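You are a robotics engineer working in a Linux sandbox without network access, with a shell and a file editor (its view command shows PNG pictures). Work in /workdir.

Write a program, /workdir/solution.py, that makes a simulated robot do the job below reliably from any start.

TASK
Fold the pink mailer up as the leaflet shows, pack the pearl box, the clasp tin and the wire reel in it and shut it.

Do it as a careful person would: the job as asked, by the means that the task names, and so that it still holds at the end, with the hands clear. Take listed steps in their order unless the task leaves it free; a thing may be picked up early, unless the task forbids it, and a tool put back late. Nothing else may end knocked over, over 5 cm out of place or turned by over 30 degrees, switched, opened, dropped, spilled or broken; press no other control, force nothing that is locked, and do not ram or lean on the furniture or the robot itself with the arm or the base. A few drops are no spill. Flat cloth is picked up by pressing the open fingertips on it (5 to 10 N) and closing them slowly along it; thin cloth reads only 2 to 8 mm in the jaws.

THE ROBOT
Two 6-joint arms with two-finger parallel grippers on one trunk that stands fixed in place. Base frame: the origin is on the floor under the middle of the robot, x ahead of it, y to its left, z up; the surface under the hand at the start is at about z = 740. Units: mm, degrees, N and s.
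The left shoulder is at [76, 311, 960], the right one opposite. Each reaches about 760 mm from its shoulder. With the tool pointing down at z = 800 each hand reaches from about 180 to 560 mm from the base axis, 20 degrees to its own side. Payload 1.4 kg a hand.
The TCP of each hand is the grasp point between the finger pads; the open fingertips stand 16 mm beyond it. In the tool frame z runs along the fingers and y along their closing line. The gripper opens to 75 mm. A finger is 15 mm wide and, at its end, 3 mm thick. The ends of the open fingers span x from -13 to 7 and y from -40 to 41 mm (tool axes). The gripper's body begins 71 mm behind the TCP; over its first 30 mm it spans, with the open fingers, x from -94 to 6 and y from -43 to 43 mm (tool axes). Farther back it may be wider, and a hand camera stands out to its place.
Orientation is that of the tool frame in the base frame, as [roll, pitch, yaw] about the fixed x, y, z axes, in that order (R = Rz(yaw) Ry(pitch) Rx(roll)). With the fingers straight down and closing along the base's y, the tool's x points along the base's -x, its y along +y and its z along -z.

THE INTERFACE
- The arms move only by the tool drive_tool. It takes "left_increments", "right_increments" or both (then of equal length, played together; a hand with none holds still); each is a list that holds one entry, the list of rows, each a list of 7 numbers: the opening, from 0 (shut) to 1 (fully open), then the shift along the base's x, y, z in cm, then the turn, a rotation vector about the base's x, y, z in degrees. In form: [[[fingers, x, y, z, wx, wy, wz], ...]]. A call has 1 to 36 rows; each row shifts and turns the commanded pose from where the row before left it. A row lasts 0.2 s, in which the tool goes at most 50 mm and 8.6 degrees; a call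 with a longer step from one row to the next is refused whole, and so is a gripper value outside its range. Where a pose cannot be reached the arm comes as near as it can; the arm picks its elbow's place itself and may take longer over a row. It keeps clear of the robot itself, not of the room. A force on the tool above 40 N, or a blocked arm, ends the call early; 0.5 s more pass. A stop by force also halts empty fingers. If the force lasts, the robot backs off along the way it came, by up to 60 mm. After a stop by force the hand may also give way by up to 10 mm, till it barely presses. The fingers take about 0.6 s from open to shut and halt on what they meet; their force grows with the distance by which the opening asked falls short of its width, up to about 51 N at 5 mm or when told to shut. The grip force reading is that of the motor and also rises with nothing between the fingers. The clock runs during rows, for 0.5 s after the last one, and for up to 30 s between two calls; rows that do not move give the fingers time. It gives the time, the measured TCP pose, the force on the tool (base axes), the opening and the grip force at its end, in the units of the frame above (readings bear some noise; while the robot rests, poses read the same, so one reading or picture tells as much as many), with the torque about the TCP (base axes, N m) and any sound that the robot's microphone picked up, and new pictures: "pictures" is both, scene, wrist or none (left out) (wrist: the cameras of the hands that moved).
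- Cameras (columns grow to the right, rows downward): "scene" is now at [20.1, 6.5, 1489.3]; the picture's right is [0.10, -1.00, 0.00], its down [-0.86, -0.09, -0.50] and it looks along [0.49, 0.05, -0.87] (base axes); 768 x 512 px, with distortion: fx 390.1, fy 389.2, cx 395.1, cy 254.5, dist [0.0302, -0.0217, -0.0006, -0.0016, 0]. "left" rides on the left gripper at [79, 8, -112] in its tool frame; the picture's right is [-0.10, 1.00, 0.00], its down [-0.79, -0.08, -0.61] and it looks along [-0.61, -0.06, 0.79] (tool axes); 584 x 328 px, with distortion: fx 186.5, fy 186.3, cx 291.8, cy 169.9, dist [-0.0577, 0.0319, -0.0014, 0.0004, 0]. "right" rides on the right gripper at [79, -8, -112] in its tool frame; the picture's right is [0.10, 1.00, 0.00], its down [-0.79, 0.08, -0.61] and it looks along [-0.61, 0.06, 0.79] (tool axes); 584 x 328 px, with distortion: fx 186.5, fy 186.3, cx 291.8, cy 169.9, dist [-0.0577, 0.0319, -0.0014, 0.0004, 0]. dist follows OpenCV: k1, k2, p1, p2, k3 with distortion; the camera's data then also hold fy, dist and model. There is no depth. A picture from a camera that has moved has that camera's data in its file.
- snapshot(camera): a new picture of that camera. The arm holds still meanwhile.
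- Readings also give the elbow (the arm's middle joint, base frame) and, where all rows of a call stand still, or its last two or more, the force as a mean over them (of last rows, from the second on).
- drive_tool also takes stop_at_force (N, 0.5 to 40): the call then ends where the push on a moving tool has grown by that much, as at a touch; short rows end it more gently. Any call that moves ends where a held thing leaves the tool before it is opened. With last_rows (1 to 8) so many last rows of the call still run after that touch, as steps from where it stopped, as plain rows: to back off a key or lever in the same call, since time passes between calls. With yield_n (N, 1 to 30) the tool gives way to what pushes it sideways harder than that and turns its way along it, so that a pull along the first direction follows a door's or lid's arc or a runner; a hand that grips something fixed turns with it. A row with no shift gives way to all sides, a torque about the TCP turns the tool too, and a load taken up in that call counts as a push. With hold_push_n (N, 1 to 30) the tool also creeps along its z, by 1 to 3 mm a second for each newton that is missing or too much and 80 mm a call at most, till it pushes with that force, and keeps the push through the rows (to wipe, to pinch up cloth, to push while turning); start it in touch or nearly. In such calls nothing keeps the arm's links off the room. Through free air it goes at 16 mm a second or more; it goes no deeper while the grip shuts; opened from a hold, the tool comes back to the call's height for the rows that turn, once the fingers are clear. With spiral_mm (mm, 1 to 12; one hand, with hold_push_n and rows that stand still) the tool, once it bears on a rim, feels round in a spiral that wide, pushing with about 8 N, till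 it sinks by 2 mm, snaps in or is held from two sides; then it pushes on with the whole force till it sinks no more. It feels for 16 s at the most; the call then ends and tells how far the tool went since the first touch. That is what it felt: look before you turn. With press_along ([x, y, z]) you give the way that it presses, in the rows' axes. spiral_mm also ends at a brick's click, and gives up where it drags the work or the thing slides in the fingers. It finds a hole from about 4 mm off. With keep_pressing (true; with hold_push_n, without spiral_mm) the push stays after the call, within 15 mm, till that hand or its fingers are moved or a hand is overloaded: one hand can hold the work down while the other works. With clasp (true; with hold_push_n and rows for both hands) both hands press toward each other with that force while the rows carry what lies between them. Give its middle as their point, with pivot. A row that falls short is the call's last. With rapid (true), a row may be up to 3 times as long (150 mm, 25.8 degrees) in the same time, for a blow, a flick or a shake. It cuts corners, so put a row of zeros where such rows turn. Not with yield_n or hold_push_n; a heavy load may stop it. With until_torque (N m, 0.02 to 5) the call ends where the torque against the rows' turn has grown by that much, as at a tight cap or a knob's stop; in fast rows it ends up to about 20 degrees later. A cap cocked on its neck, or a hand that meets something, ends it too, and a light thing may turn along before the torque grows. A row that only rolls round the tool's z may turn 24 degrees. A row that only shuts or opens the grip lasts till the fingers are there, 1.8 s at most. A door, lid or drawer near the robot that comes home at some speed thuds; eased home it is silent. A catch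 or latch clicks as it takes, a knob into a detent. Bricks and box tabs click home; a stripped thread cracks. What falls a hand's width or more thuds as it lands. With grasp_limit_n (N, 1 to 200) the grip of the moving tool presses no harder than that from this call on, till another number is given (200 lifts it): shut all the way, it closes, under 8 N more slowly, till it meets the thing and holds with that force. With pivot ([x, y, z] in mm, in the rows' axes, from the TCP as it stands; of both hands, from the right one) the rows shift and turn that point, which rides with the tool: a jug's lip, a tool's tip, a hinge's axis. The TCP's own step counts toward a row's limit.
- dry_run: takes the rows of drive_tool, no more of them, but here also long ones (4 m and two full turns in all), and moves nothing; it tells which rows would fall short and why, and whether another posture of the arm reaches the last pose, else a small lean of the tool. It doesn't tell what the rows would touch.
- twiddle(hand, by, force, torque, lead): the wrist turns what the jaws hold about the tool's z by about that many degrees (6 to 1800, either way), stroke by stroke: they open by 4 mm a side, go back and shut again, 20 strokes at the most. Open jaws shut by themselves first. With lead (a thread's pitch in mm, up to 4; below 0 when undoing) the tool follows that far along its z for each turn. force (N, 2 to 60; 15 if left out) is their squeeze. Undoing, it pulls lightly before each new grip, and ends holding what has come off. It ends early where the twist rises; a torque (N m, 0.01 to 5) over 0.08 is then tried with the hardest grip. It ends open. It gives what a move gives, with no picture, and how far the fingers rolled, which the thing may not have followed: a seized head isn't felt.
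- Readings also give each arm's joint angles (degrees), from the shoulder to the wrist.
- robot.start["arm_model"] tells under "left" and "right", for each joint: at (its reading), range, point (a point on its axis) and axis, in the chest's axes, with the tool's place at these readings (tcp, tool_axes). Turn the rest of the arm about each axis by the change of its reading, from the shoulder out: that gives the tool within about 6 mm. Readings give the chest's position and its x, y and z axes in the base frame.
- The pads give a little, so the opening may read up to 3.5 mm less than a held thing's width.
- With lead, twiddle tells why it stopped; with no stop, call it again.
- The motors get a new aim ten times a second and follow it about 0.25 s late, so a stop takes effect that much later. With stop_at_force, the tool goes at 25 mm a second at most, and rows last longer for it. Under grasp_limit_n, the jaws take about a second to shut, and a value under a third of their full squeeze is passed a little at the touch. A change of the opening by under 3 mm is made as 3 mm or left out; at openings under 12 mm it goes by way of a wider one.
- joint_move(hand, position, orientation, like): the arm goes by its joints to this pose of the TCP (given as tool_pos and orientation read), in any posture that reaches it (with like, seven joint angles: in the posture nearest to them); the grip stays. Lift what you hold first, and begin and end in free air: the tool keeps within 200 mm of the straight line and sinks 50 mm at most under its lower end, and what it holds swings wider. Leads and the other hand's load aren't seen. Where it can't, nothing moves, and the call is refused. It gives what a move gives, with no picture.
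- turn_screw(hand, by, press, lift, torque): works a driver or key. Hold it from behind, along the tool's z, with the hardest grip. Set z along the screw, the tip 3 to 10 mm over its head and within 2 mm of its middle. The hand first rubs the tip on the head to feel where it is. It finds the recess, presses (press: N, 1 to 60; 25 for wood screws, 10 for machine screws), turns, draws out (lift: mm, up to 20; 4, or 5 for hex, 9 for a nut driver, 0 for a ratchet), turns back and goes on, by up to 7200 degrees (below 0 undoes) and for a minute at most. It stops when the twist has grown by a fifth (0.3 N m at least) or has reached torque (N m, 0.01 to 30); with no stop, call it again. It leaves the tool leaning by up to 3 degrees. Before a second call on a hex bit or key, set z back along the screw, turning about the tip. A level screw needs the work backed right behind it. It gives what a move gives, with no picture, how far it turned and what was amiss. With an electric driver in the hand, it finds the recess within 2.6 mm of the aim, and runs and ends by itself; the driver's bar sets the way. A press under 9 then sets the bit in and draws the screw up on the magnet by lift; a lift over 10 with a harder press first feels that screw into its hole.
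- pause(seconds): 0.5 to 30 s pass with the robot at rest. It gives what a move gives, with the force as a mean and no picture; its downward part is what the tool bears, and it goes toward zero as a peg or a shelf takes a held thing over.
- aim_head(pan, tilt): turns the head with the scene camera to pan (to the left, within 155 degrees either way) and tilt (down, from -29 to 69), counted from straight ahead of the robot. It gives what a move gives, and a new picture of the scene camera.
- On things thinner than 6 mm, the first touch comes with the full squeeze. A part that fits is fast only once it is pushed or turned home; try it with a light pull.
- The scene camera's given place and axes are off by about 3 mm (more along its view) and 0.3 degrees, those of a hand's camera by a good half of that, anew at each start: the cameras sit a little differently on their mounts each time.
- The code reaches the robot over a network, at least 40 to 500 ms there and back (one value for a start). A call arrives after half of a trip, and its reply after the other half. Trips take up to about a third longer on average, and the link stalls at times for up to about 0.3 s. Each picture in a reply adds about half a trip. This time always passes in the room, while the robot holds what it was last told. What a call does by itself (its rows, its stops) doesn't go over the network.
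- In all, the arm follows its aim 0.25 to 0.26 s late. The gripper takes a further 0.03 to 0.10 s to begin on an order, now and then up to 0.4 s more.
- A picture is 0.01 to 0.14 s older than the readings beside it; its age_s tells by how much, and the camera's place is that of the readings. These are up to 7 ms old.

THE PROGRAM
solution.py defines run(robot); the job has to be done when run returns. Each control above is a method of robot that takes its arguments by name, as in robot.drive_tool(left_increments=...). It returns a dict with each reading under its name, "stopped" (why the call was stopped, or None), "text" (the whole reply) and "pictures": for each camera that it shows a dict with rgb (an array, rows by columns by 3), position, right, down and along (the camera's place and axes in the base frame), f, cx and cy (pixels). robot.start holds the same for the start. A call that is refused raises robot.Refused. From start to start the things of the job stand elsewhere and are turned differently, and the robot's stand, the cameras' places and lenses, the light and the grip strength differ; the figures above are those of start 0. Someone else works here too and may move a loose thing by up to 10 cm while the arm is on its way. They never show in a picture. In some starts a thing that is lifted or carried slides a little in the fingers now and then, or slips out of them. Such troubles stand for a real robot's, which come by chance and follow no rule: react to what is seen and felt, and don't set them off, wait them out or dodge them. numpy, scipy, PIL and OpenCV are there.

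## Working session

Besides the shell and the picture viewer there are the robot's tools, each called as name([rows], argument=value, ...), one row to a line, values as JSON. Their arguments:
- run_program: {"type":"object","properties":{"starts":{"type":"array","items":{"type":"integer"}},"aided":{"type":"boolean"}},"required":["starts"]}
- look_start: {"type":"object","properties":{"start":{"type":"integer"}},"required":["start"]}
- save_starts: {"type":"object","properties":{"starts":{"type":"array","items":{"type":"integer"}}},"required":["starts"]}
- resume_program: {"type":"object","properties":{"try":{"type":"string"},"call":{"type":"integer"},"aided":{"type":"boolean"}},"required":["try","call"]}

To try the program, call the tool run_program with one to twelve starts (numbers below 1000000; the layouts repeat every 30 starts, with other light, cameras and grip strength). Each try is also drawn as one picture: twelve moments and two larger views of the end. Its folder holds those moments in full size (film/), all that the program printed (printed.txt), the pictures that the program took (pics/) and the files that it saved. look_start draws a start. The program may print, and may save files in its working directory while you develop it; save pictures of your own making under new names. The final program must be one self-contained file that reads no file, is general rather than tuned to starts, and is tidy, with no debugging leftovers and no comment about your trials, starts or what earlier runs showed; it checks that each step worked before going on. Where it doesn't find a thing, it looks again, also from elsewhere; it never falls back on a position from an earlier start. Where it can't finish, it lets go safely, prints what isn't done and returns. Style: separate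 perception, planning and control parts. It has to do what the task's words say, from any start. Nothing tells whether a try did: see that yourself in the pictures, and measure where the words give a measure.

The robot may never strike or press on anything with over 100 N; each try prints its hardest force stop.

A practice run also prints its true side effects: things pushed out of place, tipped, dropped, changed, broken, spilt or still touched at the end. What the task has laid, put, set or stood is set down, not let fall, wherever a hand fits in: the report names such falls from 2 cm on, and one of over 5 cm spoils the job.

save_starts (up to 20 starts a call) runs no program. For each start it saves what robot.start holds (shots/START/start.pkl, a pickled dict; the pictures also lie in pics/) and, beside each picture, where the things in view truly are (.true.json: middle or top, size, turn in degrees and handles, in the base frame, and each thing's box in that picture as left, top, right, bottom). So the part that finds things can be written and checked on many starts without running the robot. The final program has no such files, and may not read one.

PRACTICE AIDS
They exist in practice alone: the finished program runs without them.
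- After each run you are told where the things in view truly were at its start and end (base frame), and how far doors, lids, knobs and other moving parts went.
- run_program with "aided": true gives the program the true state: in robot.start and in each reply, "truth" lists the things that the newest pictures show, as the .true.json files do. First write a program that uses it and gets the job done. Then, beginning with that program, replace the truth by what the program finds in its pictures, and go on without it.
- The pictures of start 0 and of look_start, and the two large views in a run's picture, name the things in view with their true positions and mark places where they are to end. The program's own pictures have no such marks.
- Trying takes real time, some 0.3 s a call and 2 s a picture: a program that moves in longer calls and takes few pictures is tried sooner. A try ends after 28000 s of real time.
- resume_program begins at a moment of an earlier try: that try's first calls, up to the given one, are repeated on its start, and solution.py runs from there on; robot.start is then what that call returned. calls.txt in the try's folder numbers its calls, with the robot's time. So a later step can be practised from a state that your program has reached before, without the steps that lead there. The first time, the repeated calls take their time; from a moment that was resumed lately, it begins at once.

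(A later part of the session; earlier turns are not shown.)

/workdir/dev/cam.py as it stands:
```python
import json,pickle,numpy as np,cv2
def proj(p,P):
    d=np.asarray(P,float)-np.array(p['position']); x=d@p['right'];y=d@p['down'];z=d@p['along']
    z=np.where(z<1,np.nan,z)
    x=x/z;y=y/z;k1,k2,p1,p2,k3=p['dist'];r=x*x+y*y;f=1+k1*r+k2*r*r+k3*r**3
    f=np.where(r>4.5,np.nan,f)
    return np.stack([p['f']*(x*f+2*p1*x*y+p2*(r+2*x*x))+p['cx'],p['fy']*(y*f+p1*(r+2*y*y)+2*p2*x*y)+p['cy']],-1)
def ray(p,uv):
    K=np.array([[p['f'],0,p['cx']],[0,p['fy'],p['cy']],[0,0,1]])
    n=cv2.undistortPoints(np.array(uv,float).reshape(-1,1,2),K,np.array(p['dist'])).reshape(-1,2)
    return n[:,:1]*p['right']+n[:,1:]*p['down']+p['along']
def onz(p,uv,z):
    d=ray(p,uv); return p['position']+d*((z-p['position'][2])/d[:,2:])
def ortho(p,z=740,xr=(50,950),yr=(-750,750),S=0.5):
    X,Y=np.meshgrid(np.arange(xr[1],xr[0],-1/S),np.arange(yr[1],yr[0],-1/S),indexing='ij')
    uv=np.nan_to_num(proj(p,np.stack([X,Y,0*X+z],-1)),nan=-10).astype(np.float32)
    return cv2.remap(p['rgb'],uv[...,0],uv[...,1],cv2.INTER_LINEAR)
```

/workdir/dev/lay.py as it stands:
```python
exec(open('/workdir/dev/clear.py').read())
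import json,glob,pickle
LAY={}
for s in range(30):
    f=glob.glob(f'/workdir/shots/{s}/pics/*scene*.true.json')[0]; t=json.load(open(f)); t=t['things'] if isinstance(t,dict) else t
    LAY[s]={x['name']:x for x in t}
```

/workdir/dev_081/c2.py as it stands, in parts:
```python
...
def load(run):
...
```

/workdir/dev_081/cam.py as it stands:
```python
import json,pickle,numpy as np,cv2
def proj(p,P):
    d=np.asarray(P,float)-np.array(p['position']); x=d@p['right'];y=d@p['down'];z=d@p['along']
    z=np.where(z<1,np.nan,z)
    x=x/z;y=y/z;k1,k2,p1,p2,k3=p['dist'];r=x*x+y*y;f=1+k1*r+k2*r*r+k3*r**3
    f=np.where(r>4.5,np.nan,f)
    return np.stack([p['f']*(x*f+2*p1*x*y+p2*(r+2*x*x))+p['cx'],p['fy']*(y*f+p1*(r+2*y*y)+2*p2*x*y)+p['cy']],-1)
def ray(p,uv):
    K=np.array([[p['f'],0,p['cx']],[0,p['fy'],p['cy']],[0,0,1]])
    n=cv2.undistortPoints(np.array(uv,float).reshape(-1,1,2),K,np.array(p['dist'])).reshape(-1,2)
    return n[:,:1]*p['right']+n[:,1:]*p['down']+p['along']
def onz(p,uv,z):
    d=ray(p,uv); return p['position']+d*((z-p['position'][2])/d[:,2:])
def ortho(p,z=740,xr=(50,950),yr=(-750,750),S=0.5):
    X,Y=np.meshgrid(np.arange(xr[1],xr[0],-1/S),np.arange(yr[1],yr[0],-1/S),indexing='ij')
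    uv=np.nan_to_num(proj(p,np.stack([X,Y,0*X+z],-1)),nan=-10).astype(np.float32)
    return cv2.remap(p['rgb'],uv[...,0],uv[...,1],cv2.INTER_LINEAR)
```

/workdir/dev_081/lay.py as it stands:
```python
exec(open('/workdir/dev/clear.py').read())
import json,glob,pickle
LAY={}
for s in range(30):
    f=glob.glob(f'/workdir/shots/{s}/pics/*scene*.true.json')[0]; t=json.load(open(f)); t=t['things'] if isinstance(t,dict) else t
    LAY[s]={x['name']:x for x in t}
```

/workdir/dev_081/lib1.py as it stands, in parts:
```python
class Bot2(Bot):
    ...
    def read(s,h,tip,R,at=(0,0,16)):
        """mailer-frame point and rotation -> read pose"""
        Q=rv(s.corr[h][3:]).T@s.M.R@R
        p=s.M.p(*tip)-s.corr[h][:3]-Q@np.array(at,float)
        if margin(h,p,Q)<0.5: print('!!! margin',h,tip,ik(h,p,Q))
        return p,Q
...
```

run_program(starts=[0,1,2,3,12,19], aided=true)

```text
start 0: the program ran to its end; ended at 58 s after 12 calls; force stops 0; side effects: none; picture: runs/082_start0/film.png
truly, at the start (base frame, mm): pink mailer middle [439.0, -56.0, 741.0], turned -143.0 degrees; pearl box middle [451.0, 373.0, 748.0], turned -125.0 degrees; pink mailer inside top [441.0, -59.0, 743.0], turned -143.0 degrees; clasp tin middle [552.0, 259.0, 748.0], turned -92.0 degrees; wire reel middle [483.0, -372.0, 748.0], turned -82.0 degrees; pink mailer right outer wall middle [335.0, -135.0, 741.0], turned to -0.0 degrees (shut 90.0, open 0.0); pink mailer right front ear middle [291.0, -60.0, 741.0], turned to -0.0 degrees (shut 90.0, open 0.0); pink mailer right wall top middle [308.0, -156.0, 741.0], turned to -0.0 degrees (shut 90.0, open 0.0); pink mailer right inner wall middle [281.0, -177.0, 741.0], turned to -0.0 degrees (shut 90.0, open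 0.0); pink mailer right back ear middle [396.0, -198.0, 741.0], turned to 0.0 degrees (shut 90.0, open 0.0); pink mailer front wall middle [385.0, 13.0, 741.0], turned to 0.0 degrees (shut 90.0, open 0.0); pink mailer back wall middle [492.0, -126.0, 741.0], turned to -0.0 degrees (shut 90.0, open 0.0); pink mailer right lid wing middle [457.0, -262.0, 741.0], turned to 0.0 degrees (shut 90.0, open 0.0); pink mailer lid middle [545.0, -195.0, 741.0], turned to -0.0 degrees (shut 90.0, open 0.0); pink mailer left front ear middle [481.0, 86.0, 741.0], turned to -0.0 degrees (shut 90.0, open 0.0); pink mailer left outer wall middle [542.0, 23.0, 741.0], turned to -0.0 degrees (shut 90.0, open 0.0)
truly, at the end (base frame, mm): pink mailer middle [439.0, -56.0, 741.0], turned -143.0 degrees; pearl box middle [451.0, 373.0, 748.0], turned -125.0 degrees; pink mailer inside top [441.0, -59.0, 743.0], turned -143.0 degrees; clasp tin middle [552.0, 259.0, 748.0], turned -92.0 degrees; wire reel middle [483.0, -372.0, 748.0], turned -82.0 degrees; pink mailer right lid wing middle [457.0, -262.0, 741.0], turned to 0.0 degrees (shut 90.0, open 0.0); pink mailer right inner wall middle [281.0, -177.0, 741.0], turned to -0.0 degrees (shut 90.0, open 0.0); pink mailer right back ear middle [396.0, -198.0, 741.0], turned to 0.0 degrees (shut 90.0, open 0.0); pink mailer right wall top middle [308.0, -156.0, 741.0], turned to -0.0 degrees (shut 90.0, open 0.0); pink mailer right outer wall middle [335.0, -135.0, 741.0], turned to -0.0 degrees (shut 90.0, open 0.0)
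truly, parts that move: pink mailer right outer wall turns from 90 (shut) to 0 (open) degrees: -0 at the start, -0 to -0 on the way, -0 at the end; pink mailer right front ear turns from 90 (shut) to 0 (open) degrees: -0 at the start, -0 to -0 on the way, -0 at the end; pink mailer right wall top turns from 90 (shut) to 0 (open) degrees: -0 at the start, -0 to -0 on the way, -0 at the end; pink mailer right inner wall turns from 90 (shut) to 0 (open) degrees: -0 at the start, -0 to -0 on the way, -0 at the end; pink mailer right back ear turns from 90 (shut) to 0 (open) degrees: 0 at the start, 0 to 0 on the way, 0 at the end; pink mailer front wall turns from 90 (shut) to 0 (open) degrees: 0 at the start, 0 to 0 on the way, 0 at the end; pink mailer back wall turns from 90 (shut) to 0 (open) degrees: -0 at the start, -0 to -0 on the way, -0 at the end; pink mailer right lid wing turns from 90 (shut) to 0 (open) degrees: 0 at the start, 0 to 0 on the way, 0 at the end
wall 2535.8222250938416 2561.4310715198517

start 1: the program ran to its end; ended at 59 s after 12 calls; force stops 0; side effects: none; picture: runs/082_start1/film.png
truly, at the start (base frame, mm): pink mailer middle [311.0, -32.0, 741.0], turned -104.0 degrees; pearl box middle [287.0, 280.0, 748.0], turned -44.0 degrees; pink mailer inside top [315.0, -33.0, 743.0], turned -104.0 degrees; clasp tin middle [491.0, 281.0, 748.0], turned 100.0 degrees; wire reel middle [413.0, -388.0, 748.0], turned 118.0 degrees; pink mailer left inner wall middle [360.0, 161.0, 741.0], turned to 0.0 degrees (shut 90.0, open 0.0); pink mailer left wall top middle [352.0, 128.0, 741.0], turned to 0.0 degrees (shut 90.0, open 0.0); pink mailer left outer wall middle [343.0, 94.0, 741.0], turned to -0.0 degrees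 (shut 90.0, open 0.0); pink mailer left front ear middle [257.0, 105.0, 741.0], turned to -0.0 degrees (shut 90.0, open 0.0); pink mailer left back ear middle [425.0, 63.0, 741.0], turned to 0.0 degrees (shut 90.0, open 0.0); pink mailer front wall middle [226.0, -11.0, 741.0], turned to 0.0 degrees (shut 90.0, open 0.0); pink mailer right front ear middle [198.0, -127.0, 741.0], turned to -0.0 degrees (shut 90.0, open 0.0); pink mailer right outer wall middle [280.0, -158.0, 741.0], turned to -0.0 degrees (shut 90.0, open 0.0); pink mailer right wall top middle [271.0, -192.0, 741.0], turned to 0.0 degrees (shut 90.0, open 0.0); pink mailer right back ear middle [366.0, -170.0, 741.0], turned to 0.0 degrees (shut 90.0, open 0.0); pink mailer back wall middle [397.0, -54.0, 741.0], turned to -0.0 degrees (shut 90.0, open 0.0)
truly, at the end (base frame, mm): pink mailer middle [311.0, -32.0, 741.0], turned -104.0 degrees; pearl box middle [287.0, 280.0, 748.0], turned -44.0 degrees; pink mailer inside top [315.0, -33.0, 743.0], turned -104.0 degrees; clasp tin middle [491.0, 281.0, 748.0], turned 100.0 degrees; wire reel middle [413.0, -388.0, 748.0], turned 118.0 degrees; pink mailer right inner wall middle [263.0, -225.0, 741.0], turned to 0.0 degrees (shut 90.0, open 0.0); pink mailer right wall top middle [271.0, -192.0, 741.0], turned to 0.0 degrees (shut 90.0, open 0.0); pink mailer left inner wall middle [360.0, 161.0, 741.0], turned to 0.0 degrees (shut 90.0, open 0.0); pink mailer right outer wall middle [280.0, -158.0, 741.0], turned to -0.0 degrees (shut 90.0, open 0.0); pink mailer right back ear middle [366.0, -170.0, 741.0], turned to 0.0 degrees (shut 90.0, open 0.0); pink mailer left wall top middle [352.0, 128.0, 741.0], turned to 0.0 degrees (shut 90.0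, open 0.0); pink mailer right front ear middle [198.0, -127.0, 741.0], turned to -0.0 degrees (shut 90.0, open 0.0); pink mailer left front ear middle [257.0, 105.0, 741.0], turned to -0.0 degrees (shut 90.0, open 0.0); pink mailer right lid wing middle [454.0, -182.0, 741.0], turned to 0.0 degrees (shut 90.0, open 0.0)
truly, parts that move: pink mailer left inner wall turns from 90 (shut) to 0 (open) degrees: 0 at the start, 0 to 0 on the way, 0 at the end; pink mailer left wall top turns from 90 (shut) to 0 (open) degrees: 0 at the start, 0 to 0 on the way, 0 at the end; pink mailer left outer wall turns from 90 (shut) to 0 (open) degrees: -0 at the start, -0 to -0 on the way, -0 at the end; pink mailer left front ear turns from 90 (shut) to 0 (open) degrees: -0 at the start, -0 to -0 on the way, -0 at the end; pink mailer left back ear turns from 90 (shut) to 0 (open) degrees: 0 at the start, 0 to 0 on the way, 0 at the end; pink mailer front wall turns from 90 (shut) to 0 (open) degrees: 0 at the start, 0 to 0 on the way, 0 at the end; pink mailer right front ear turns from 90 (shut) to 0 (open) degrees: -0 at the start, -0 to -0 on the way, -0 at the end; pink mailer right outer wall turns from 90 (shut) to 0 (open) degrees: -0 at the start, -0 to -0 on the way, -0 at the end
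wall 2536.7792794704437 2562.8981544971466

start 2: the program ran to its end; ended at 64 s after 13 calls; force stops 0; side effects: none; picture: runs/082_start2/film.png
truly, at the start (base frame, mm): pink mailer middle [440.0, -151.0, 741.0], turned 79.0 degrees; pearl box middle [343.0, 224.0, 748.0], turned 34.0 degrees; pink mailer inside top [436.0, -150.0, 743.0], turned 79.0 degrees; clasp tin middle [603.0, 267.0, 748.0], turned -155.0 degrees; wire reel middle [497.0, -429.0, 748.0], turned 131.0 degrees; pink mailer back wall middle [353.0, -135.0, 741.0], turned to -0.0 degrees (shut 90.0, open 0.0); pink mailer left back ear middle [332.0, -253.0, 741.0], turned to 0.0 degrees (shut 90.0, open 0.0); pink mailer lid middle [268.0, -119.0, 741.0], turned to -0.0 degrees (shut 90.0, open 0.0); pink mailer left lid wing middle [247.0, -227.0, 741.0], turned to 0.0 degrees (shut 90.0, open 0.0); pink mailer left outer wall middle [416.0, -279.0, 741.0], turned to -0.0 degrees (shut 90.0, open 0.0); pink mailer left wall top middle [409.0, -313.0, 741.0], turned to 0.0 degrees (shut 90.0, open 0.0); pink mailer right back ear middle [377.0, -17.0, 741.0], turned to 0.0 degrees (shut 90.0, open 0.0); pink mailer front wall middle [526.0, -167.0, 741.0], turned to 0.0 degrees (shut 90.0, open 0.0); pink mailer right lid wing middle [288.0, -10.0, 741.0], turned to 0.0 degrees (shut 90.0, open 0.0); pink mailer tuck flap middle [187.0, -103.0, 741.0], turned to -0.0 degrees (shut 90.0, open 0.0); pink mailer left inner wall middle [403.0, -347.0, 741.0], turned to 0.0 degrees (shut 90.0, open 0.0)
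truly, at the end (base frame, mm): pink mailer middle [440.0, -151.0, 741.0], turned 79.0 degrees; pearl box middle [343.0, 224.0, 748.0], turned 34.0 degrees; pink mailer inside top [436.0, -150.0, 743.0], turned 79.0 degrees; clasp tin middle [603.0, 267.0, 748.0], turned -155.0 degrees; wire reel middle [497.0, -429.0, 748.0], turned 131.0 degrees; pink mailer left inner wall middle [403.0, -347.0, 741.0], turned to 0.0 degrees (shut 90.0, open 0.0); pink mailer left wall top middle [409.0, -313.0, 741.0], turned to 0.0 degrees (shut 90.0, open 0.0); pink mailer left back ear middle [332.0, -253.0, 741.0], turned to 0.0 degrees (shut 90.0, open 0.0); pink mailer left lid wing middle [247.0, -227.0, 741.0], turned to 0.0 degrees (shut 90.0, open 0.0); pink mailer left outer wall middle [416.0, -279.0, 741.0], turned to -0.0 degrees (shut 90.0, open 0.0); pink mailer left front ear middle [503.0, -285.0, 741.0], turned to -0.0 degrees (shut 90.0, open 0.0); pink mailer back wall middle [353.0, -135.0, 741.0], turned to -0.0 degrees (shut 90.0, open 0.0); pink mailer lid middle [268.0, -119.0, 741.0], turned to -0.0 degrees (shut 90.0, open 0.0)
truly, parts that move: pink mailer back wall turns from 90 (shut) to 0 (open) degrees: -0 at the start, -0 to -0 on the way, -0 at the end; pink mailer left back ear turns from 90 (shut) to 0 (open) degrees: 0 at the start, 0 to 0 on the way, 0 at the end; pink mailer lid turns from 90 (shut) to 0 (open) degrees: -0 at the start, -0 to -0 on the way, -0 at the end; pink mailer left lid wing turns from 90 (shut) to 0 (open) degrees: 0 at the start, 0 to 0 on the way, 0 at the end; pink mailer left outer wall turns from 90 (shut) to 0 (open) degrees: -0 at the start, -0 to -0 on the way, -0 at the end; pink mailer left wall top turns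 from 90 (shut) to 0 (open) degrees: 0 at the start, 0 to 0 on the way, 0 at the end; pink mailer right back ear turns from 90 (shut) to 0 (open) degrees: 0 at the start, 0 to 0 on the way, 0 at the end; pink mailer front wall turns from 90 (shut) to 0 (open) degrees: 0 at the start, 0 to 0 on the way, 0 at the end
wall 2523.1371195316315 2548.5921697616577

start 3: the program ran to its end; ended at 59 s after 12 calls; force stops 0; side effects: none; picture: runs/082_start3/film.png
truly, at the start (base frame, mm): pink mailer middle [360.0, 81.0, 741.0], turned -101.0 degrees; pearl box middle [483.0, 364.0, 748.0], turned 34.0 degrees; pink mailer inside top [364.0, 81.0, 743.0], turned -101.0 degrees; clasp tin middle [375.0, 389.0, 748.0], turned -152.0 degrees; wire reel middle [511.0, -336.0, 748.0], turned -61.0 degrees; pink mailer right front ear middle [253.0, -21.0, 741.0], turned to -0.0 degrees (shut 90.0, open 0.0); pink mailer right outer wall middle [336.0, -46.0, 741.0], turned to -0.0 degrees (shut 90.0, open 0.0); pink mailer right wall top middle [330.0, -81.0, 741.0], turned to 0.0 degrees (shut 90.0, open 0.0); pink mailer right inner wall middle [323.0, -114.0, 741.0], turned to 0.0 degrees (shut 90.0, open 0.0); pink mailer front wall middle [274.0, 97.0, 741.0], turned to 0.0 degrees (shut 90.0, open 0.0); pink mailer left front ear middle [297.0, 215.0, 741.0], turned to -0.0 degrees (shut 90.0, open 0.0); pink mailer right back ear middle [423.0, -52.0, 741.0], turned to 0.0 degrees (shut 90.0, open 0.0); pink mailer left wall top middle [390.0, 243.0, 741.0], turned to 0.0 degrees (shut 90.0, open 0.0); pink mailer left outer wall middle [384.0, 209.0, 741.0], turned to -0.0 degrees (shut 90.0, open 0.0); pink mailer left inner wall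 middle [396.0, 277.0, 741.0], turned to 0.0 degrees (shut 90.0, open 0.0); pink mailer back wall middle [446.0, 65.0, 741.0], turned to -0.0 degrees (shut 90.0, open 0.0)
truly, at the end (base frame, mm): pink mailer middle [360.0, 81.0, 741.0], turned -101.0 degrees; pearl box middle [483.0, 364.0, 748.0], turned 34.0 degrees; pink mailer inside top [364.0, 81.0, 743.0], turned -101.0 degrees; clasp tin middle [375.0, 389.0, 748.0], turned -152.0 degrees; wire reel middle [511.0, -336.0, 748.0], turned -61.0 degrees; pink mailer left inner wall middle [396.0, 277.0, 741.0], turned to 0.0 degrees (shut 90.0, open 0.0); pink mailer left front ear middle [297.0, 215.0, 741.0], turned to -0.0 degrees (shut 90.0, open 0.0); pink mailer left wall top middle [390.0, 243.0, 741.0], turned to 0.0 degrees (shut 90.0, open 0.0); pink mailer left outer wall middle [384.0, 209.0, 741.0], turned to -0.0 degrees (shut 90.0, open 0.0); pink mailer left back ear middle [467.0, 183.0, 741.0], turned to 0.0 degrees (shut 90.0, open 0.0); pink mailer right inner wall middle [323.0, -114.0, 741.0], turned to 0.0 degrees (shut 90.0, open 0.0)
truly, parts that move: pink mailer right front ear turns from 90 (shut) to 0 (open) degrees: -0 at the start, -0 to -0 on the way, -0 at the end; pink mailer right outer wall turns from 90 (shut) to 0 (open) degrees: -0 at the start, -0 to -0 on the way, -0 at the end; pink mailer right wall top turns from 90 (shut) to 0 (open) degrees: 0 at the start, 0 to 0 on the way, 0 at the end; pink mailer right inner wall turns from 90 (shut) to 0 (open) degrees: 0 at the start, 0 to 0 on the way, 0 at the end; pink mailer front wall turns from 90 (shut) to 0 (open) degrees: 0 at the start, 0 to 0 on the way, 0 at the end; pink mailer left front ear turns from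 90 (shut) to 0 (open) degrees: -0 at the start, -0 to -0 on the way, -0 at the end; pink mailer right back ear turns from 90 (shut) to 0 (open) degrees: 0 at the start, 0 to 0 on the way, 0 at the end; pink mailer left wall top turns from 90 (shut) to 0 (open) degrees: 0 at the start, 0 to 0 on the way, 0 at the end
wall 2523.5839488506317 2548.207180261612

start 12: the program ran to its end; ended at 57 s after 12 calls; force stops 0; side effects: none; picture: runs/082_start12/film.png
truly, at the start (base frame, mm): pink mailer middle [453.0, 6.0, 741.0], turned -57.0 degrees; pearl box middle [408.0, 301.0, 748.0], turned 171.0 degrees; pink mailer inside top [457.0, 8.0, 743.0], turned -57.0 degrees; clasp tin middle [447.0, 446.0, 748.0], turned 176.0 degrees; wire reel middle [376.0, -349.0, 748.0], turned 133.0 degrees; pink mailer left inner wall middle [345.0, 173.0, 741.0], turned to 0.0 degrees (shut 90.0, open 0.0); pink mailer left wall top middle [363.0, 144.0, 741.0], turned to 0.0 degrees (shut 90.0, open 0.0); pink mailer left outer wall middle [382.0, 115.0, 741.0], turned to -0.0 degrees (shut 90.0, open 0.0); pink mailer left back ear middle [461.0, 154.0, 741.0], turned to 0.0 degrees (shut 90.0, open 0.0); pink mailer left front ear middle [315.0, 59.0, 741.0], turned to -0.0 degrees (shut 90.0, open 0.0); pink mailer left lid wing middle [540.0, 193.0, 741.0], turned to 0.0 degrees (shut 90.0, open 0.0); pink mailer back wall middle [527.0, 54.0, 741.0], turned to -0.0 degrees (shut 90.0, open 0.0); pink mailer front wall middle [380.0, -42.0, 741.0], turned to 0.0 degrees (shut 90.0, open 0.0); pink mailer lid middle [600.0, 101.0, 741.0], turned to -0.0 degrees (shut 90.0, open 0.0); pink mailer right front ear middle [446.0, -142.0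, 741.0], turned to -0.0 degrees (shut 90.0, open 0.0); pink mailer tuck flap middle [669.0, 146.0, 741.0], turned to -0.0 degrees (shut 90.0, open 0.0)
truly, at the end (base frame, mm): pink mailer middle [453.0, 6.0, 741.0], turned -57.0 degrees; pearl box middle [408.0, 301.0, 748.0], turned 171.0 degrees; pink mailer inside top [457.0, 8.0, 743.0], turned -57.0 degrees; clasp tin middle [447.0, 446.0, 748.0], turned 176.0 degrees; wire reel middle [376.0, -349.0, 748.0], turned 133.0 degrees; pink mailer left inner wall middle [345.0, 173.0, 741.0], turned to 0.0 degrees (shut 90.0, open 0.0); pink mailer left wall top middle [363.0, 144.0, 741.0], turned to 0.0 degrees (shut 90.0, open 0.0)
truly, parts that move: pink mailer left inner wall turns from 90 (shut) to 0 (open) degrees: 0 at the start, 0 to 0 on the way, 0 at the end; pink mailer left wall top turns from 90 (shut) to 0 (open) degrees: 0 at the start, 0 to 0 on the way, 0 at the end; pink mailer left outer wall turns from 90 (shut) to 0 (open) degrees: -0 at the start, -0 to -0 on the way, -0 at the end; pink mailer left back ear turns from 90 (shut) to 0 (open) degrees: 0 at the start, 0 to 0 on the way, 0 at the end; pink mailer left front ear turns from 90 (shut) to 0 (open) degrees: -0 at the start, -0 to -0 on the way, -0 at the end; pink mailer left lid wing turns from 90 (shut) to 0 (open) degrees: 0 at the start, 0 to 0 on the way, 0 at the end; pink mailer back wall turns from 90 (shut) to 0 (open) degrees: -0 at the start, -0 to -0 on the way, -0 at the end; pink mailer front wall turns from 90 (shut) to 0 (open) degrees: 0 at the start, 0 to 0 on the way, 0 at the end
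wall 2523.499984741211 2546.886473417282

start 19: the program ran to its end; ended at 62 s after 12 calls; force stops 0; side effects: none; picture: runs/082_start19/film.png
truly, at the start (base frame, mm): pink mailer middle [495.0, 124.0, 741.0], turned -179.0 degrees; pearl box middle [552.0, 452.0, 748.0], turned -154.0 degrees; pink mailer inside top [495.0, 120.0, 743.0], turned -179.0 degrees; clasp tin middle [415.0, 384.0, 748.0], turned 44.0 degrees; wire reel middle [554.0, -263.0, 748.0], turned -123.0 degrees; pink mailer right front ear middle [373.0, 208.0, 741.0], turned to -0.0 degrees (shut 90.0, open 0.0); pink mailer right wall top middle [330.0, 120.0, 741.0], turned to 0.0 degrees (shut 90.0, open 0.0); pink mailer right outer wall middle [365.0, 121.0, 741.0], turned to -0.0 degrees (shut 90.0, open 0.0); pink mailer right inner wall middle [296.0, 119.0, 741.0], turned to 0.0 degrees (shut 90.0, open 0.0); pink mailer front wall middle [493.0, 212.0, 741.0], turned to 0.0 degrees (shut 90.0, open 0.0); pink mailer right lid wing middle [389.0, -53.0, 741.0], turned to 0.0 degrees (shut 90.0, open 0.0); pink mailer right back ear middle [377.0, 35.0, 741.0], turned to 0.0 degrees (shut 90.0, open 0.0); pink mailer lid middle [500.0, -50.0, 741.0], turned to -0.0 degrees (shut 90.0, open 0.0); pink mailer back wall middle [497.0, 36.0, 741.0], turned to -0.0 degrees (shut 90.0, open 0.0); pink mailer tuck flap middle [502.0, -133.0, 741.0], turned to -0.0 degrees (shut 90.0, open 0.0); pink mailer left front ear middle [613.0, 214.0, 741.0], turned to -0.0 degrees (shut 90.0, open 0.0)
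truly, at the end (base frame, mm): pink mailer middle [495.0, 124.0, 741.0], turned -179.0 degrees; pearl box middle [552.0, 452.0, 748.0], turned -154.0 degrees; pink mailer inside top [495.0, 120.0, 743.0], turned -179.0 degrees; clasp tin middle [415.0, 384.0, 748.0], turned 44.0 degrees; wire reel middle [554.0, -263.0, 748.0], turned -123.0 degrees; pink mailer right front ear middle [373.0, 208.0, 741.0], turned to -0.0 degrees (shut 90.0, open 0.0); pink mailer front wall middle [493.0, 212.0, 741.0], turned to 0.0 degrees (shut 90.0, open 0.0); pink mailer right inner wall middle [296.0, 119.0, 741.0], turned to 0.0 degrees (shut 90.0, open 0.0); pink mailer right wall top middle [330.0, 120.0, 741.0], turned to 0.0 degrees (shut 90.0, open 0.0); pink mailer right outer wall middle [365.0, 121.0, 741.0], turned to -0.0 degrees (shut 90.0, open 0.0)
truly, parts that move: pink mailer right front ear turns from 90 (shut) to 0 (open) degrees: -0 at the start, -0 to -0 on the way, -0 at the end; pink mailer right wall top turns from 90 (shut) to 0 (open) degrees: 0 at the start, 0 to 0 on the way, 0 at the end; pink mailer right outer wall turns from 90 (shut) to 0 (open) degrees: -0 at the start, -0 to -0 on the way, -0 at the end; pink mailer right inner wall turns from 90 (shut) to 0 (open) degrees: 0 at the start, 0 to 0 on the way, 0 at the end; pink mailer front wall turns from 90 (shut) to 0 (open) degrees: 0 at the start, 0 to 0 on the way, 0 at the end; pink mailer right lid wing turns from 90 (shut) to 0 (open) degrees: 0 at the start, 0 to 0 on the way, 0 at the end; pink mailer right back ear turns from 90 (shut) to 0 (open) degrees: 0 at the start, 0 to 0 on the way, 0 at the end; pink mailer lid turns from 90 (shut) to 0 (open) degrees: -0 at the start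, -0 to -0 on the way, -0 at the end
wall 2521.691554546356 2546.8221378326416
```

```bash
cd /workdir; ls runs | tail -7; cat runs/082*/printed.txt
```

```text
081_start8
082_start0
082_start1
082_start12
082_start19
082_start2
082_start3
wall 2535.8222250938416 2561.4310715198517
wall 2536.7792794704437 2562.8981544971466
wall 2523.499984741211 2546.886473417282
wall 2521.691554546356 2546.8221378326416
wall 2523.1371195316315 2548.5921697616577
wall 2523.5839488506317 2548.207180261612
```

```bash
cd /workdir; cat > /tmp/m.py <<'EOF'
import pickle,cv2,numpy as np
ims=[]
for s in (0,1,2,3,12,19):
    L=pickle.load(open(f'runs/082_start{s}/log.pkl','rb'))
    ims.append(L[0]['r']['pictures']['scene']['rgb'][:400,:,::-1])
cv2.imwrite('pics/t.png',np.vstack([np.hstack(ims[i:i+2]) for i in (0,2,4)]))
ims=[]
for s in (2,12):
    L=pickle.load(open(f'runs/082_start{s}/log.pkl','rb'))
    for k in (1,2,3,4):
        for h in ('left','right'): ims.append(cv2.resize(L[k]['r']['pictures'][h]['rgb'][...,::-1],None,fx=0.66,fy=0.66,interpolation=cv2.INTER_AREA))
cv2.imwrite('pics/t2.png',np.vstack([np.hstack(ims[i:i+4]) for i in (0,4,8,12)]))
print(L[0]['r']['pictures']['scene'].keys(), L[0]['r'].keys())
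EOF
python3 /tmp/m.py
```

```text
dict_keys(['position', 'right', 'down', 'along', 'f', 'cx', 'cy', 'fy', 'dist', 'model', 'age_s', 'rgb']) dict_keys(['stopped', 'text', 'time_s', 'left_tool_pos', 'left_orientation', 'left_force', 'left_wrist_torque', 'left_finger_gap', 'left_gripper_force', 'left_joint angles', 'left_elbow', 'right_tool_pos', 'right_orientation', 'right_force', 'right_wrist_torque', 'right_finger_gap', 'right_gripper_force', 'right_joint angles', 'right_elbow', 'chest position', 'chest axes', 'head pan, tilt', 'truth', 'pictures'])
```

View /workdir/pics/t.png

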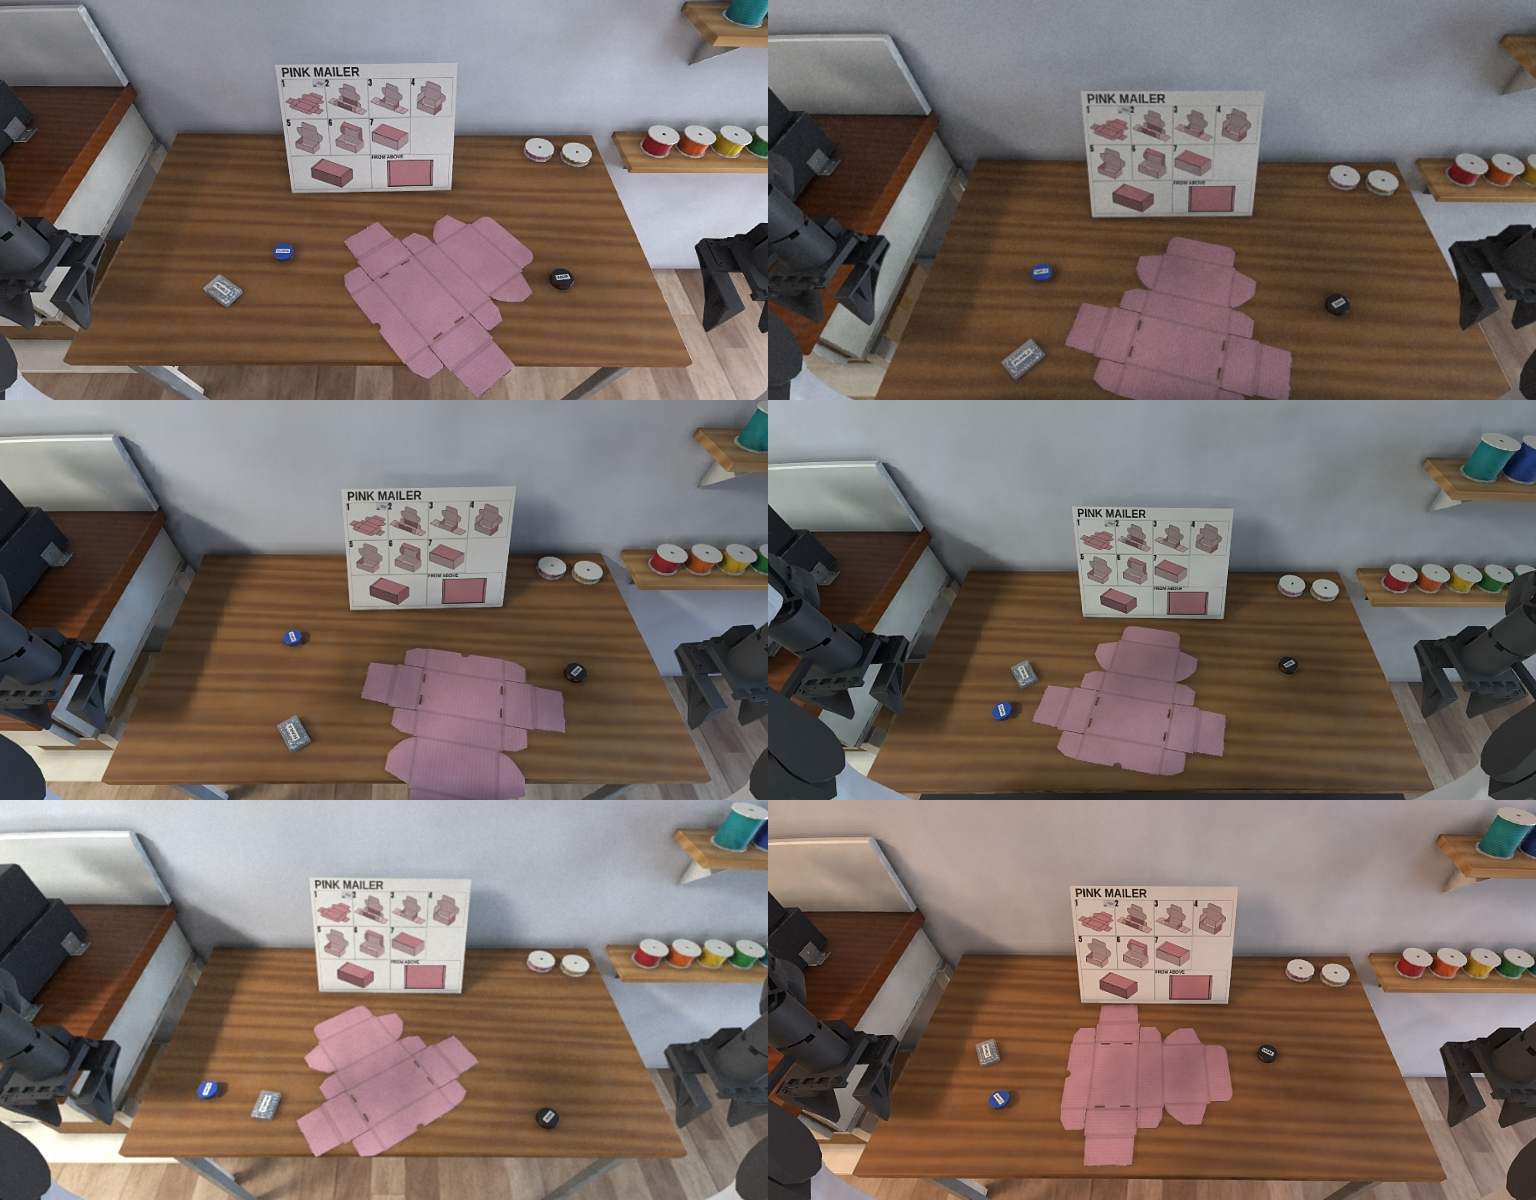

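View /workdir/pics/t2.png

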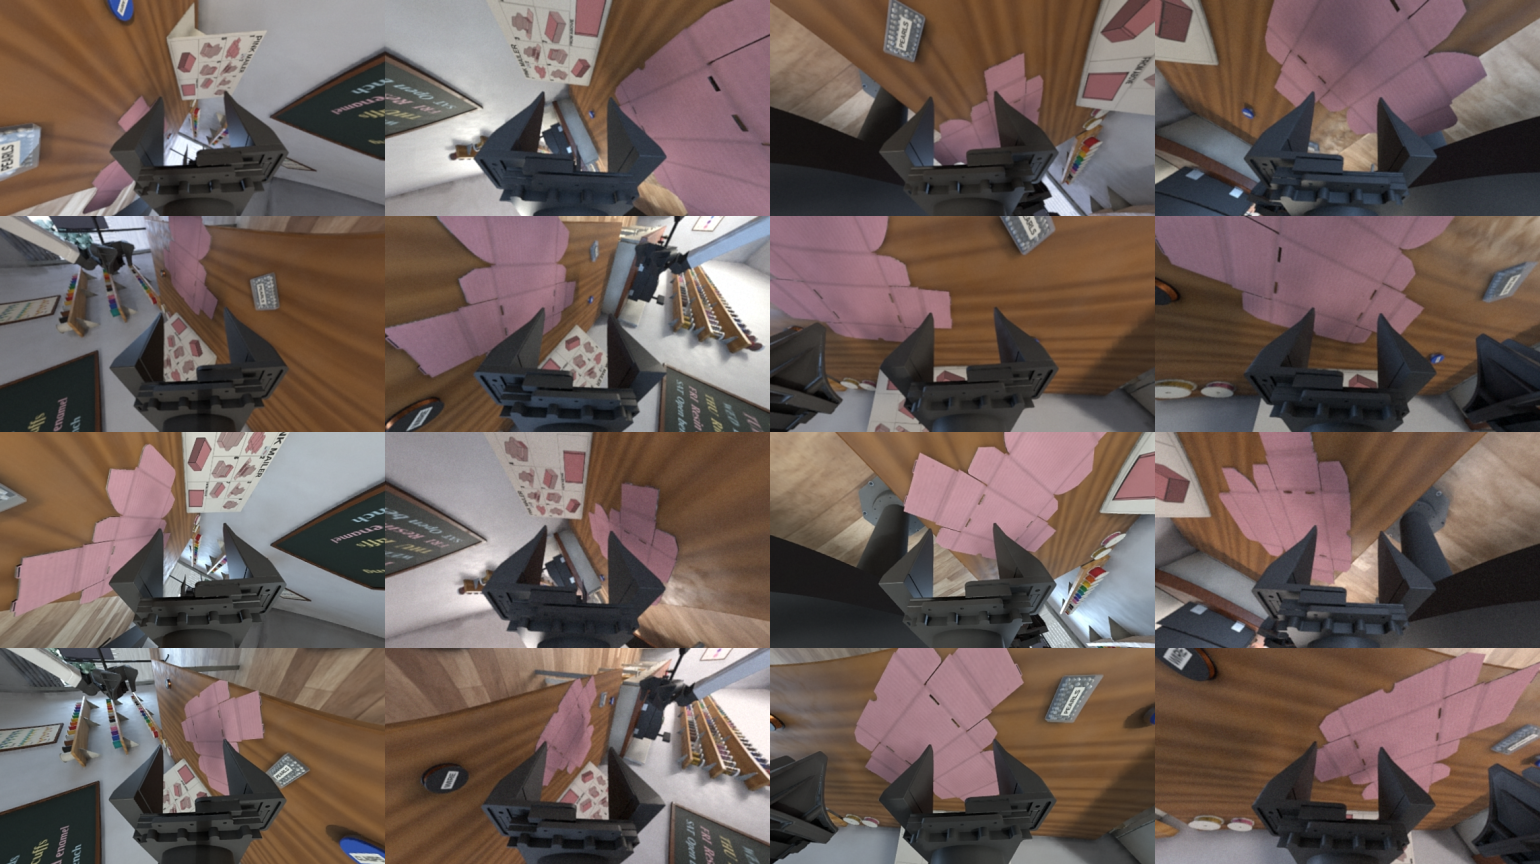

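```bash
cd /workdir; cat > /tmp/c.py <<'EOF'
import pickle,cv2,numpy as np,glob
np.set_printoptions(precision=2,suppress=True,linewidth=200)
exec(open('dev/cam.py').read())
exec(open('dev/lay.py').read())
np.set_printoptions(precision=2,suppress=True,linewidth=200)
def mm(rgb,o=8):
    f=np.log(cv2.GaussianBlur(rgb.astype(np.float32),(0,0),0.7)+o); return f[...,0]+f[...,2]-2*f[...,1], f[...,0]-f[...,2], f.mean(-1)
for s in range(30):
    st=pickle.load(open(f'shots/{s}/start.pkl','rb')); p=st['pictures']['scene']
    for k in ('position','right','down','along'): p[k]=np.array(p[k])
    m,b,l=mm(p['rgb']); pk=m>0.3; pk=cv2.erode(pk.astype(np.uint8),np.ones((5,5)))>0
    X,Y=np.meshgrid(np.arange(400,700,5),np.arange(-550,550,5)); uv=proj(p,np.stack([X,Y,0*X+740],-1).reshape(-1,3)).astype(int); uv=uv[(uv[:,0]>=0)&(uv[:,0]<768)&(uv[:,1]>=0)&(uv[:,1]<512)]
    tm,tb,tl=[a[uv[:,1],uv[:,0]] for a in (m,b,l)]; t=(tb>0.55)&(tm<0.2)
    wh=(l>np.percentile(l,90))&(b<0.4)
    print(s,'pink',np.percentile(m[pk],[5,50,95]),np.median(b[pk]).round(2),'table',np.percentile(tm[t],[5,50,95]),np.percentile(tb[t],[5,50,95]),np.percentile(tl[t],[5,50,95]),'white',np.median(m[wh]).round(2),np.median(b[wh]).round(2))
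print(p['right'],p['position'],p['dist'],p['f'])
EOF
python3 /tmp/c.py
```

```text
0 pink [0.37 0.4  0.44] 0.15 table [-0.07 -0.03  0.02] [0.59 0.66 0.71] [4.27 4.43 4.64] white 0.03 -0.08
1 pink [0.34 0.38 0.41] 0.2 table [-0.11 -0.06  0.  ] [0.59 0.66 0.74] [3.98 4.23 4.37] white 0.0 -0.05
2 pink [0.36 0.38 0.4 ] 0.13 table [-0.1  -0.07 -0.03] [0.57 0.68 0.75] [4.1  4.4  4.58] white -0.01 -0.02
3 pink [0.31 0.33 0.35] 0.18 table [-0.14 -0.11 -0.06] [0.57 0.65 0.72] [4.02 4.3  4.46] white -0.04 -0.02
4 pink [0.33 0.36 0.4 ] 0.05 table [-0.14 -0.11 -0.06] [0.55 0.57 0.62] [4.23 4.41 4.54] white -0.02 -0.18
5 pink [0.36 0.38 0.41] 0.25 table [-0.09 -0.05  0.  ] [0.62 0.73 0.8 ] [4.11 4.29 4.53] white 0.01 -0.08
6 pink [0.37 0.39 0.42] 0.07 table [-0.1  -0.06 -0.02] [0.55 0.57 0.61] [4.05 4.27 4.44] white -0.01 -0.06
7 pink [0.35 0.36 0.41] 0.22 table [-0.09 -0.06 -0.01] [0.57 0.72 0.79] [4.28 4.43 4.53] white -0.0 -0.02
8 pink [0.4  0.42 0.44] 0.12 table [-0.06 -0.02  0.02] [0.56 0.61 0.67] [4.04 4.34 4.49] white 0.04 -0.07
9 pink [0.34 0.36 0.39] 0.08 table [-0.12 -0.07 -0.02] [0.55 0.58 0.64] [4.13 4.3  4.5 ] white -0.02 -0.17
10 pink [0.37 0.38 0.4 ] 0.16 table [-0.06 -0.03  0.01] [0.57 0.62 0.68] [4.22 4.49 4.66] white 0.02 -0.1
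11 pink [0.36 0.38 0.4 ] 0.15 table [-0.08 -0.04 -0.01] [0.57 0.66 0.72] [4.1  4.35 4.53] white 0.01 -0.1
12 pink [0.33 0.35 0.4 ] 0.2 table [-0.1  -0.06 -0.01] [0.58 0.65 0.73] [4.25 4.53 4.76] white -0.01 0.03
13 pink [0.39 0.42 0.44] 0.23 table [-0.05 -0.02  0.03] [0.57 0.67 0.75] [4.14 4.27 4.36] white 0.03 -0.03
14 pink [0.31 0.34 0.8 ] 0.18 table [-0.12 -0.08 -0.04] [0.58 0.67 0.75] [4.29 4.55 4.67] white -0.01 -0.04
15 pink [0.32 0.35 0.39] 0.09 table [-0.13 -0.09 -0.05] [0.56 0.61 0.66] [4.09 4.27 4.55] white -0.02 -0.14
16 pink [0.33 0.34 0.36] 0.13 table [-0.13 -0.1  -0.06] [0.56 0.63 0.68] [4.11 4.22 4.29] white -0.04 -0.05
17 pink [0.34 0.37 0.41] 0.11 table [-0.13 -0.07 -0.01] [0.56 0.64 0.71] [4.08 4.22 4.38] white -0.03 -0.15
18 pink [0.32 0.34 0.4 ] 0.12 table [-0.11 -0.06 -0.02] [0.56 0.61 0.67] [4.18 4.39 4.7 ] white -0.01 -0.08
19 pink [0.39 0.41 0.43] 0.41 table [-0.05 -0.01  0.06] [0.67 0.86 0.98] [4.26 4.42 4.53] white 0.04 0.21
20 pink [0.38 0.41 0.44] 0.17 table [-0.07 -0.03  0.03] [0.56 0.62 0.7 ] [4.   4.23 4.52] white 0.04 -0.14
21 pink [0.31 0.33 0.35] 0.12 table [-0.16 -0.12 -0.07] [0.56 0.62 0.69] [4.12 4.29 4.49] white -0.04 -0.18
22 pink [0.37 0.39 0.41] 0.09 table [-0.07 -0.04 -0.  ] [0.56 0.59 0.64] [4.02 4.29 4.46] white 0.02 -0.16
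23 pink [0.33 0.35 0.4 ] 0.1 table [-0.1  -0.06 -0.01] [0.56 0.6  0.65] [4.44 4.57 4.67] white -0.01 -0.1
24 pink [0.33 0.35 0.38] 0.2 table [-0.13 -0.08 -0.03] [0.58 0.65 0.74] [4.06 4.34 4.55] white -0.02 -0.07
25 pink [0.34 0.36 0.39] 0.18 table [-0.11 -0.07 -0.01] [0.58 0.65 0.71] [4.24 4.46 4.66] white -0.01 -0.08
26 pink [0.36 0.38 0.4 ] 0.09 table [-0.09 -0.06 -0.02] [0.55 0.59 0.63] [4.18 4.32 4.53] white -0.01 -0.16
27 pink [0.36 0.38 0.4 ] 0.09 table [-0.1  -0.06 -0.02] [0.55 0.58 0.63] [4.07 4.29 4.39] white 0.01 -0.2
28 pink [0.36 0.38 0.4 ] 0.24 table [-0.08 -0.04  0.01] [0.56 0.65 0.78] [3.75 4.12 4.33] white -0.01 0.06
29 pink [0.4  0.43 0.46] 0.22 table [-0.04 -0.    0.05] [0.57 0.66 0.78] [4.26 4.4  4.55] white 0.05 -0.14
[ 0.01 -1.    0.  ] [  23.8    1.  1492.9] [ 0.03 -0.02 -0.   -0.    0.  ] 385.7
```

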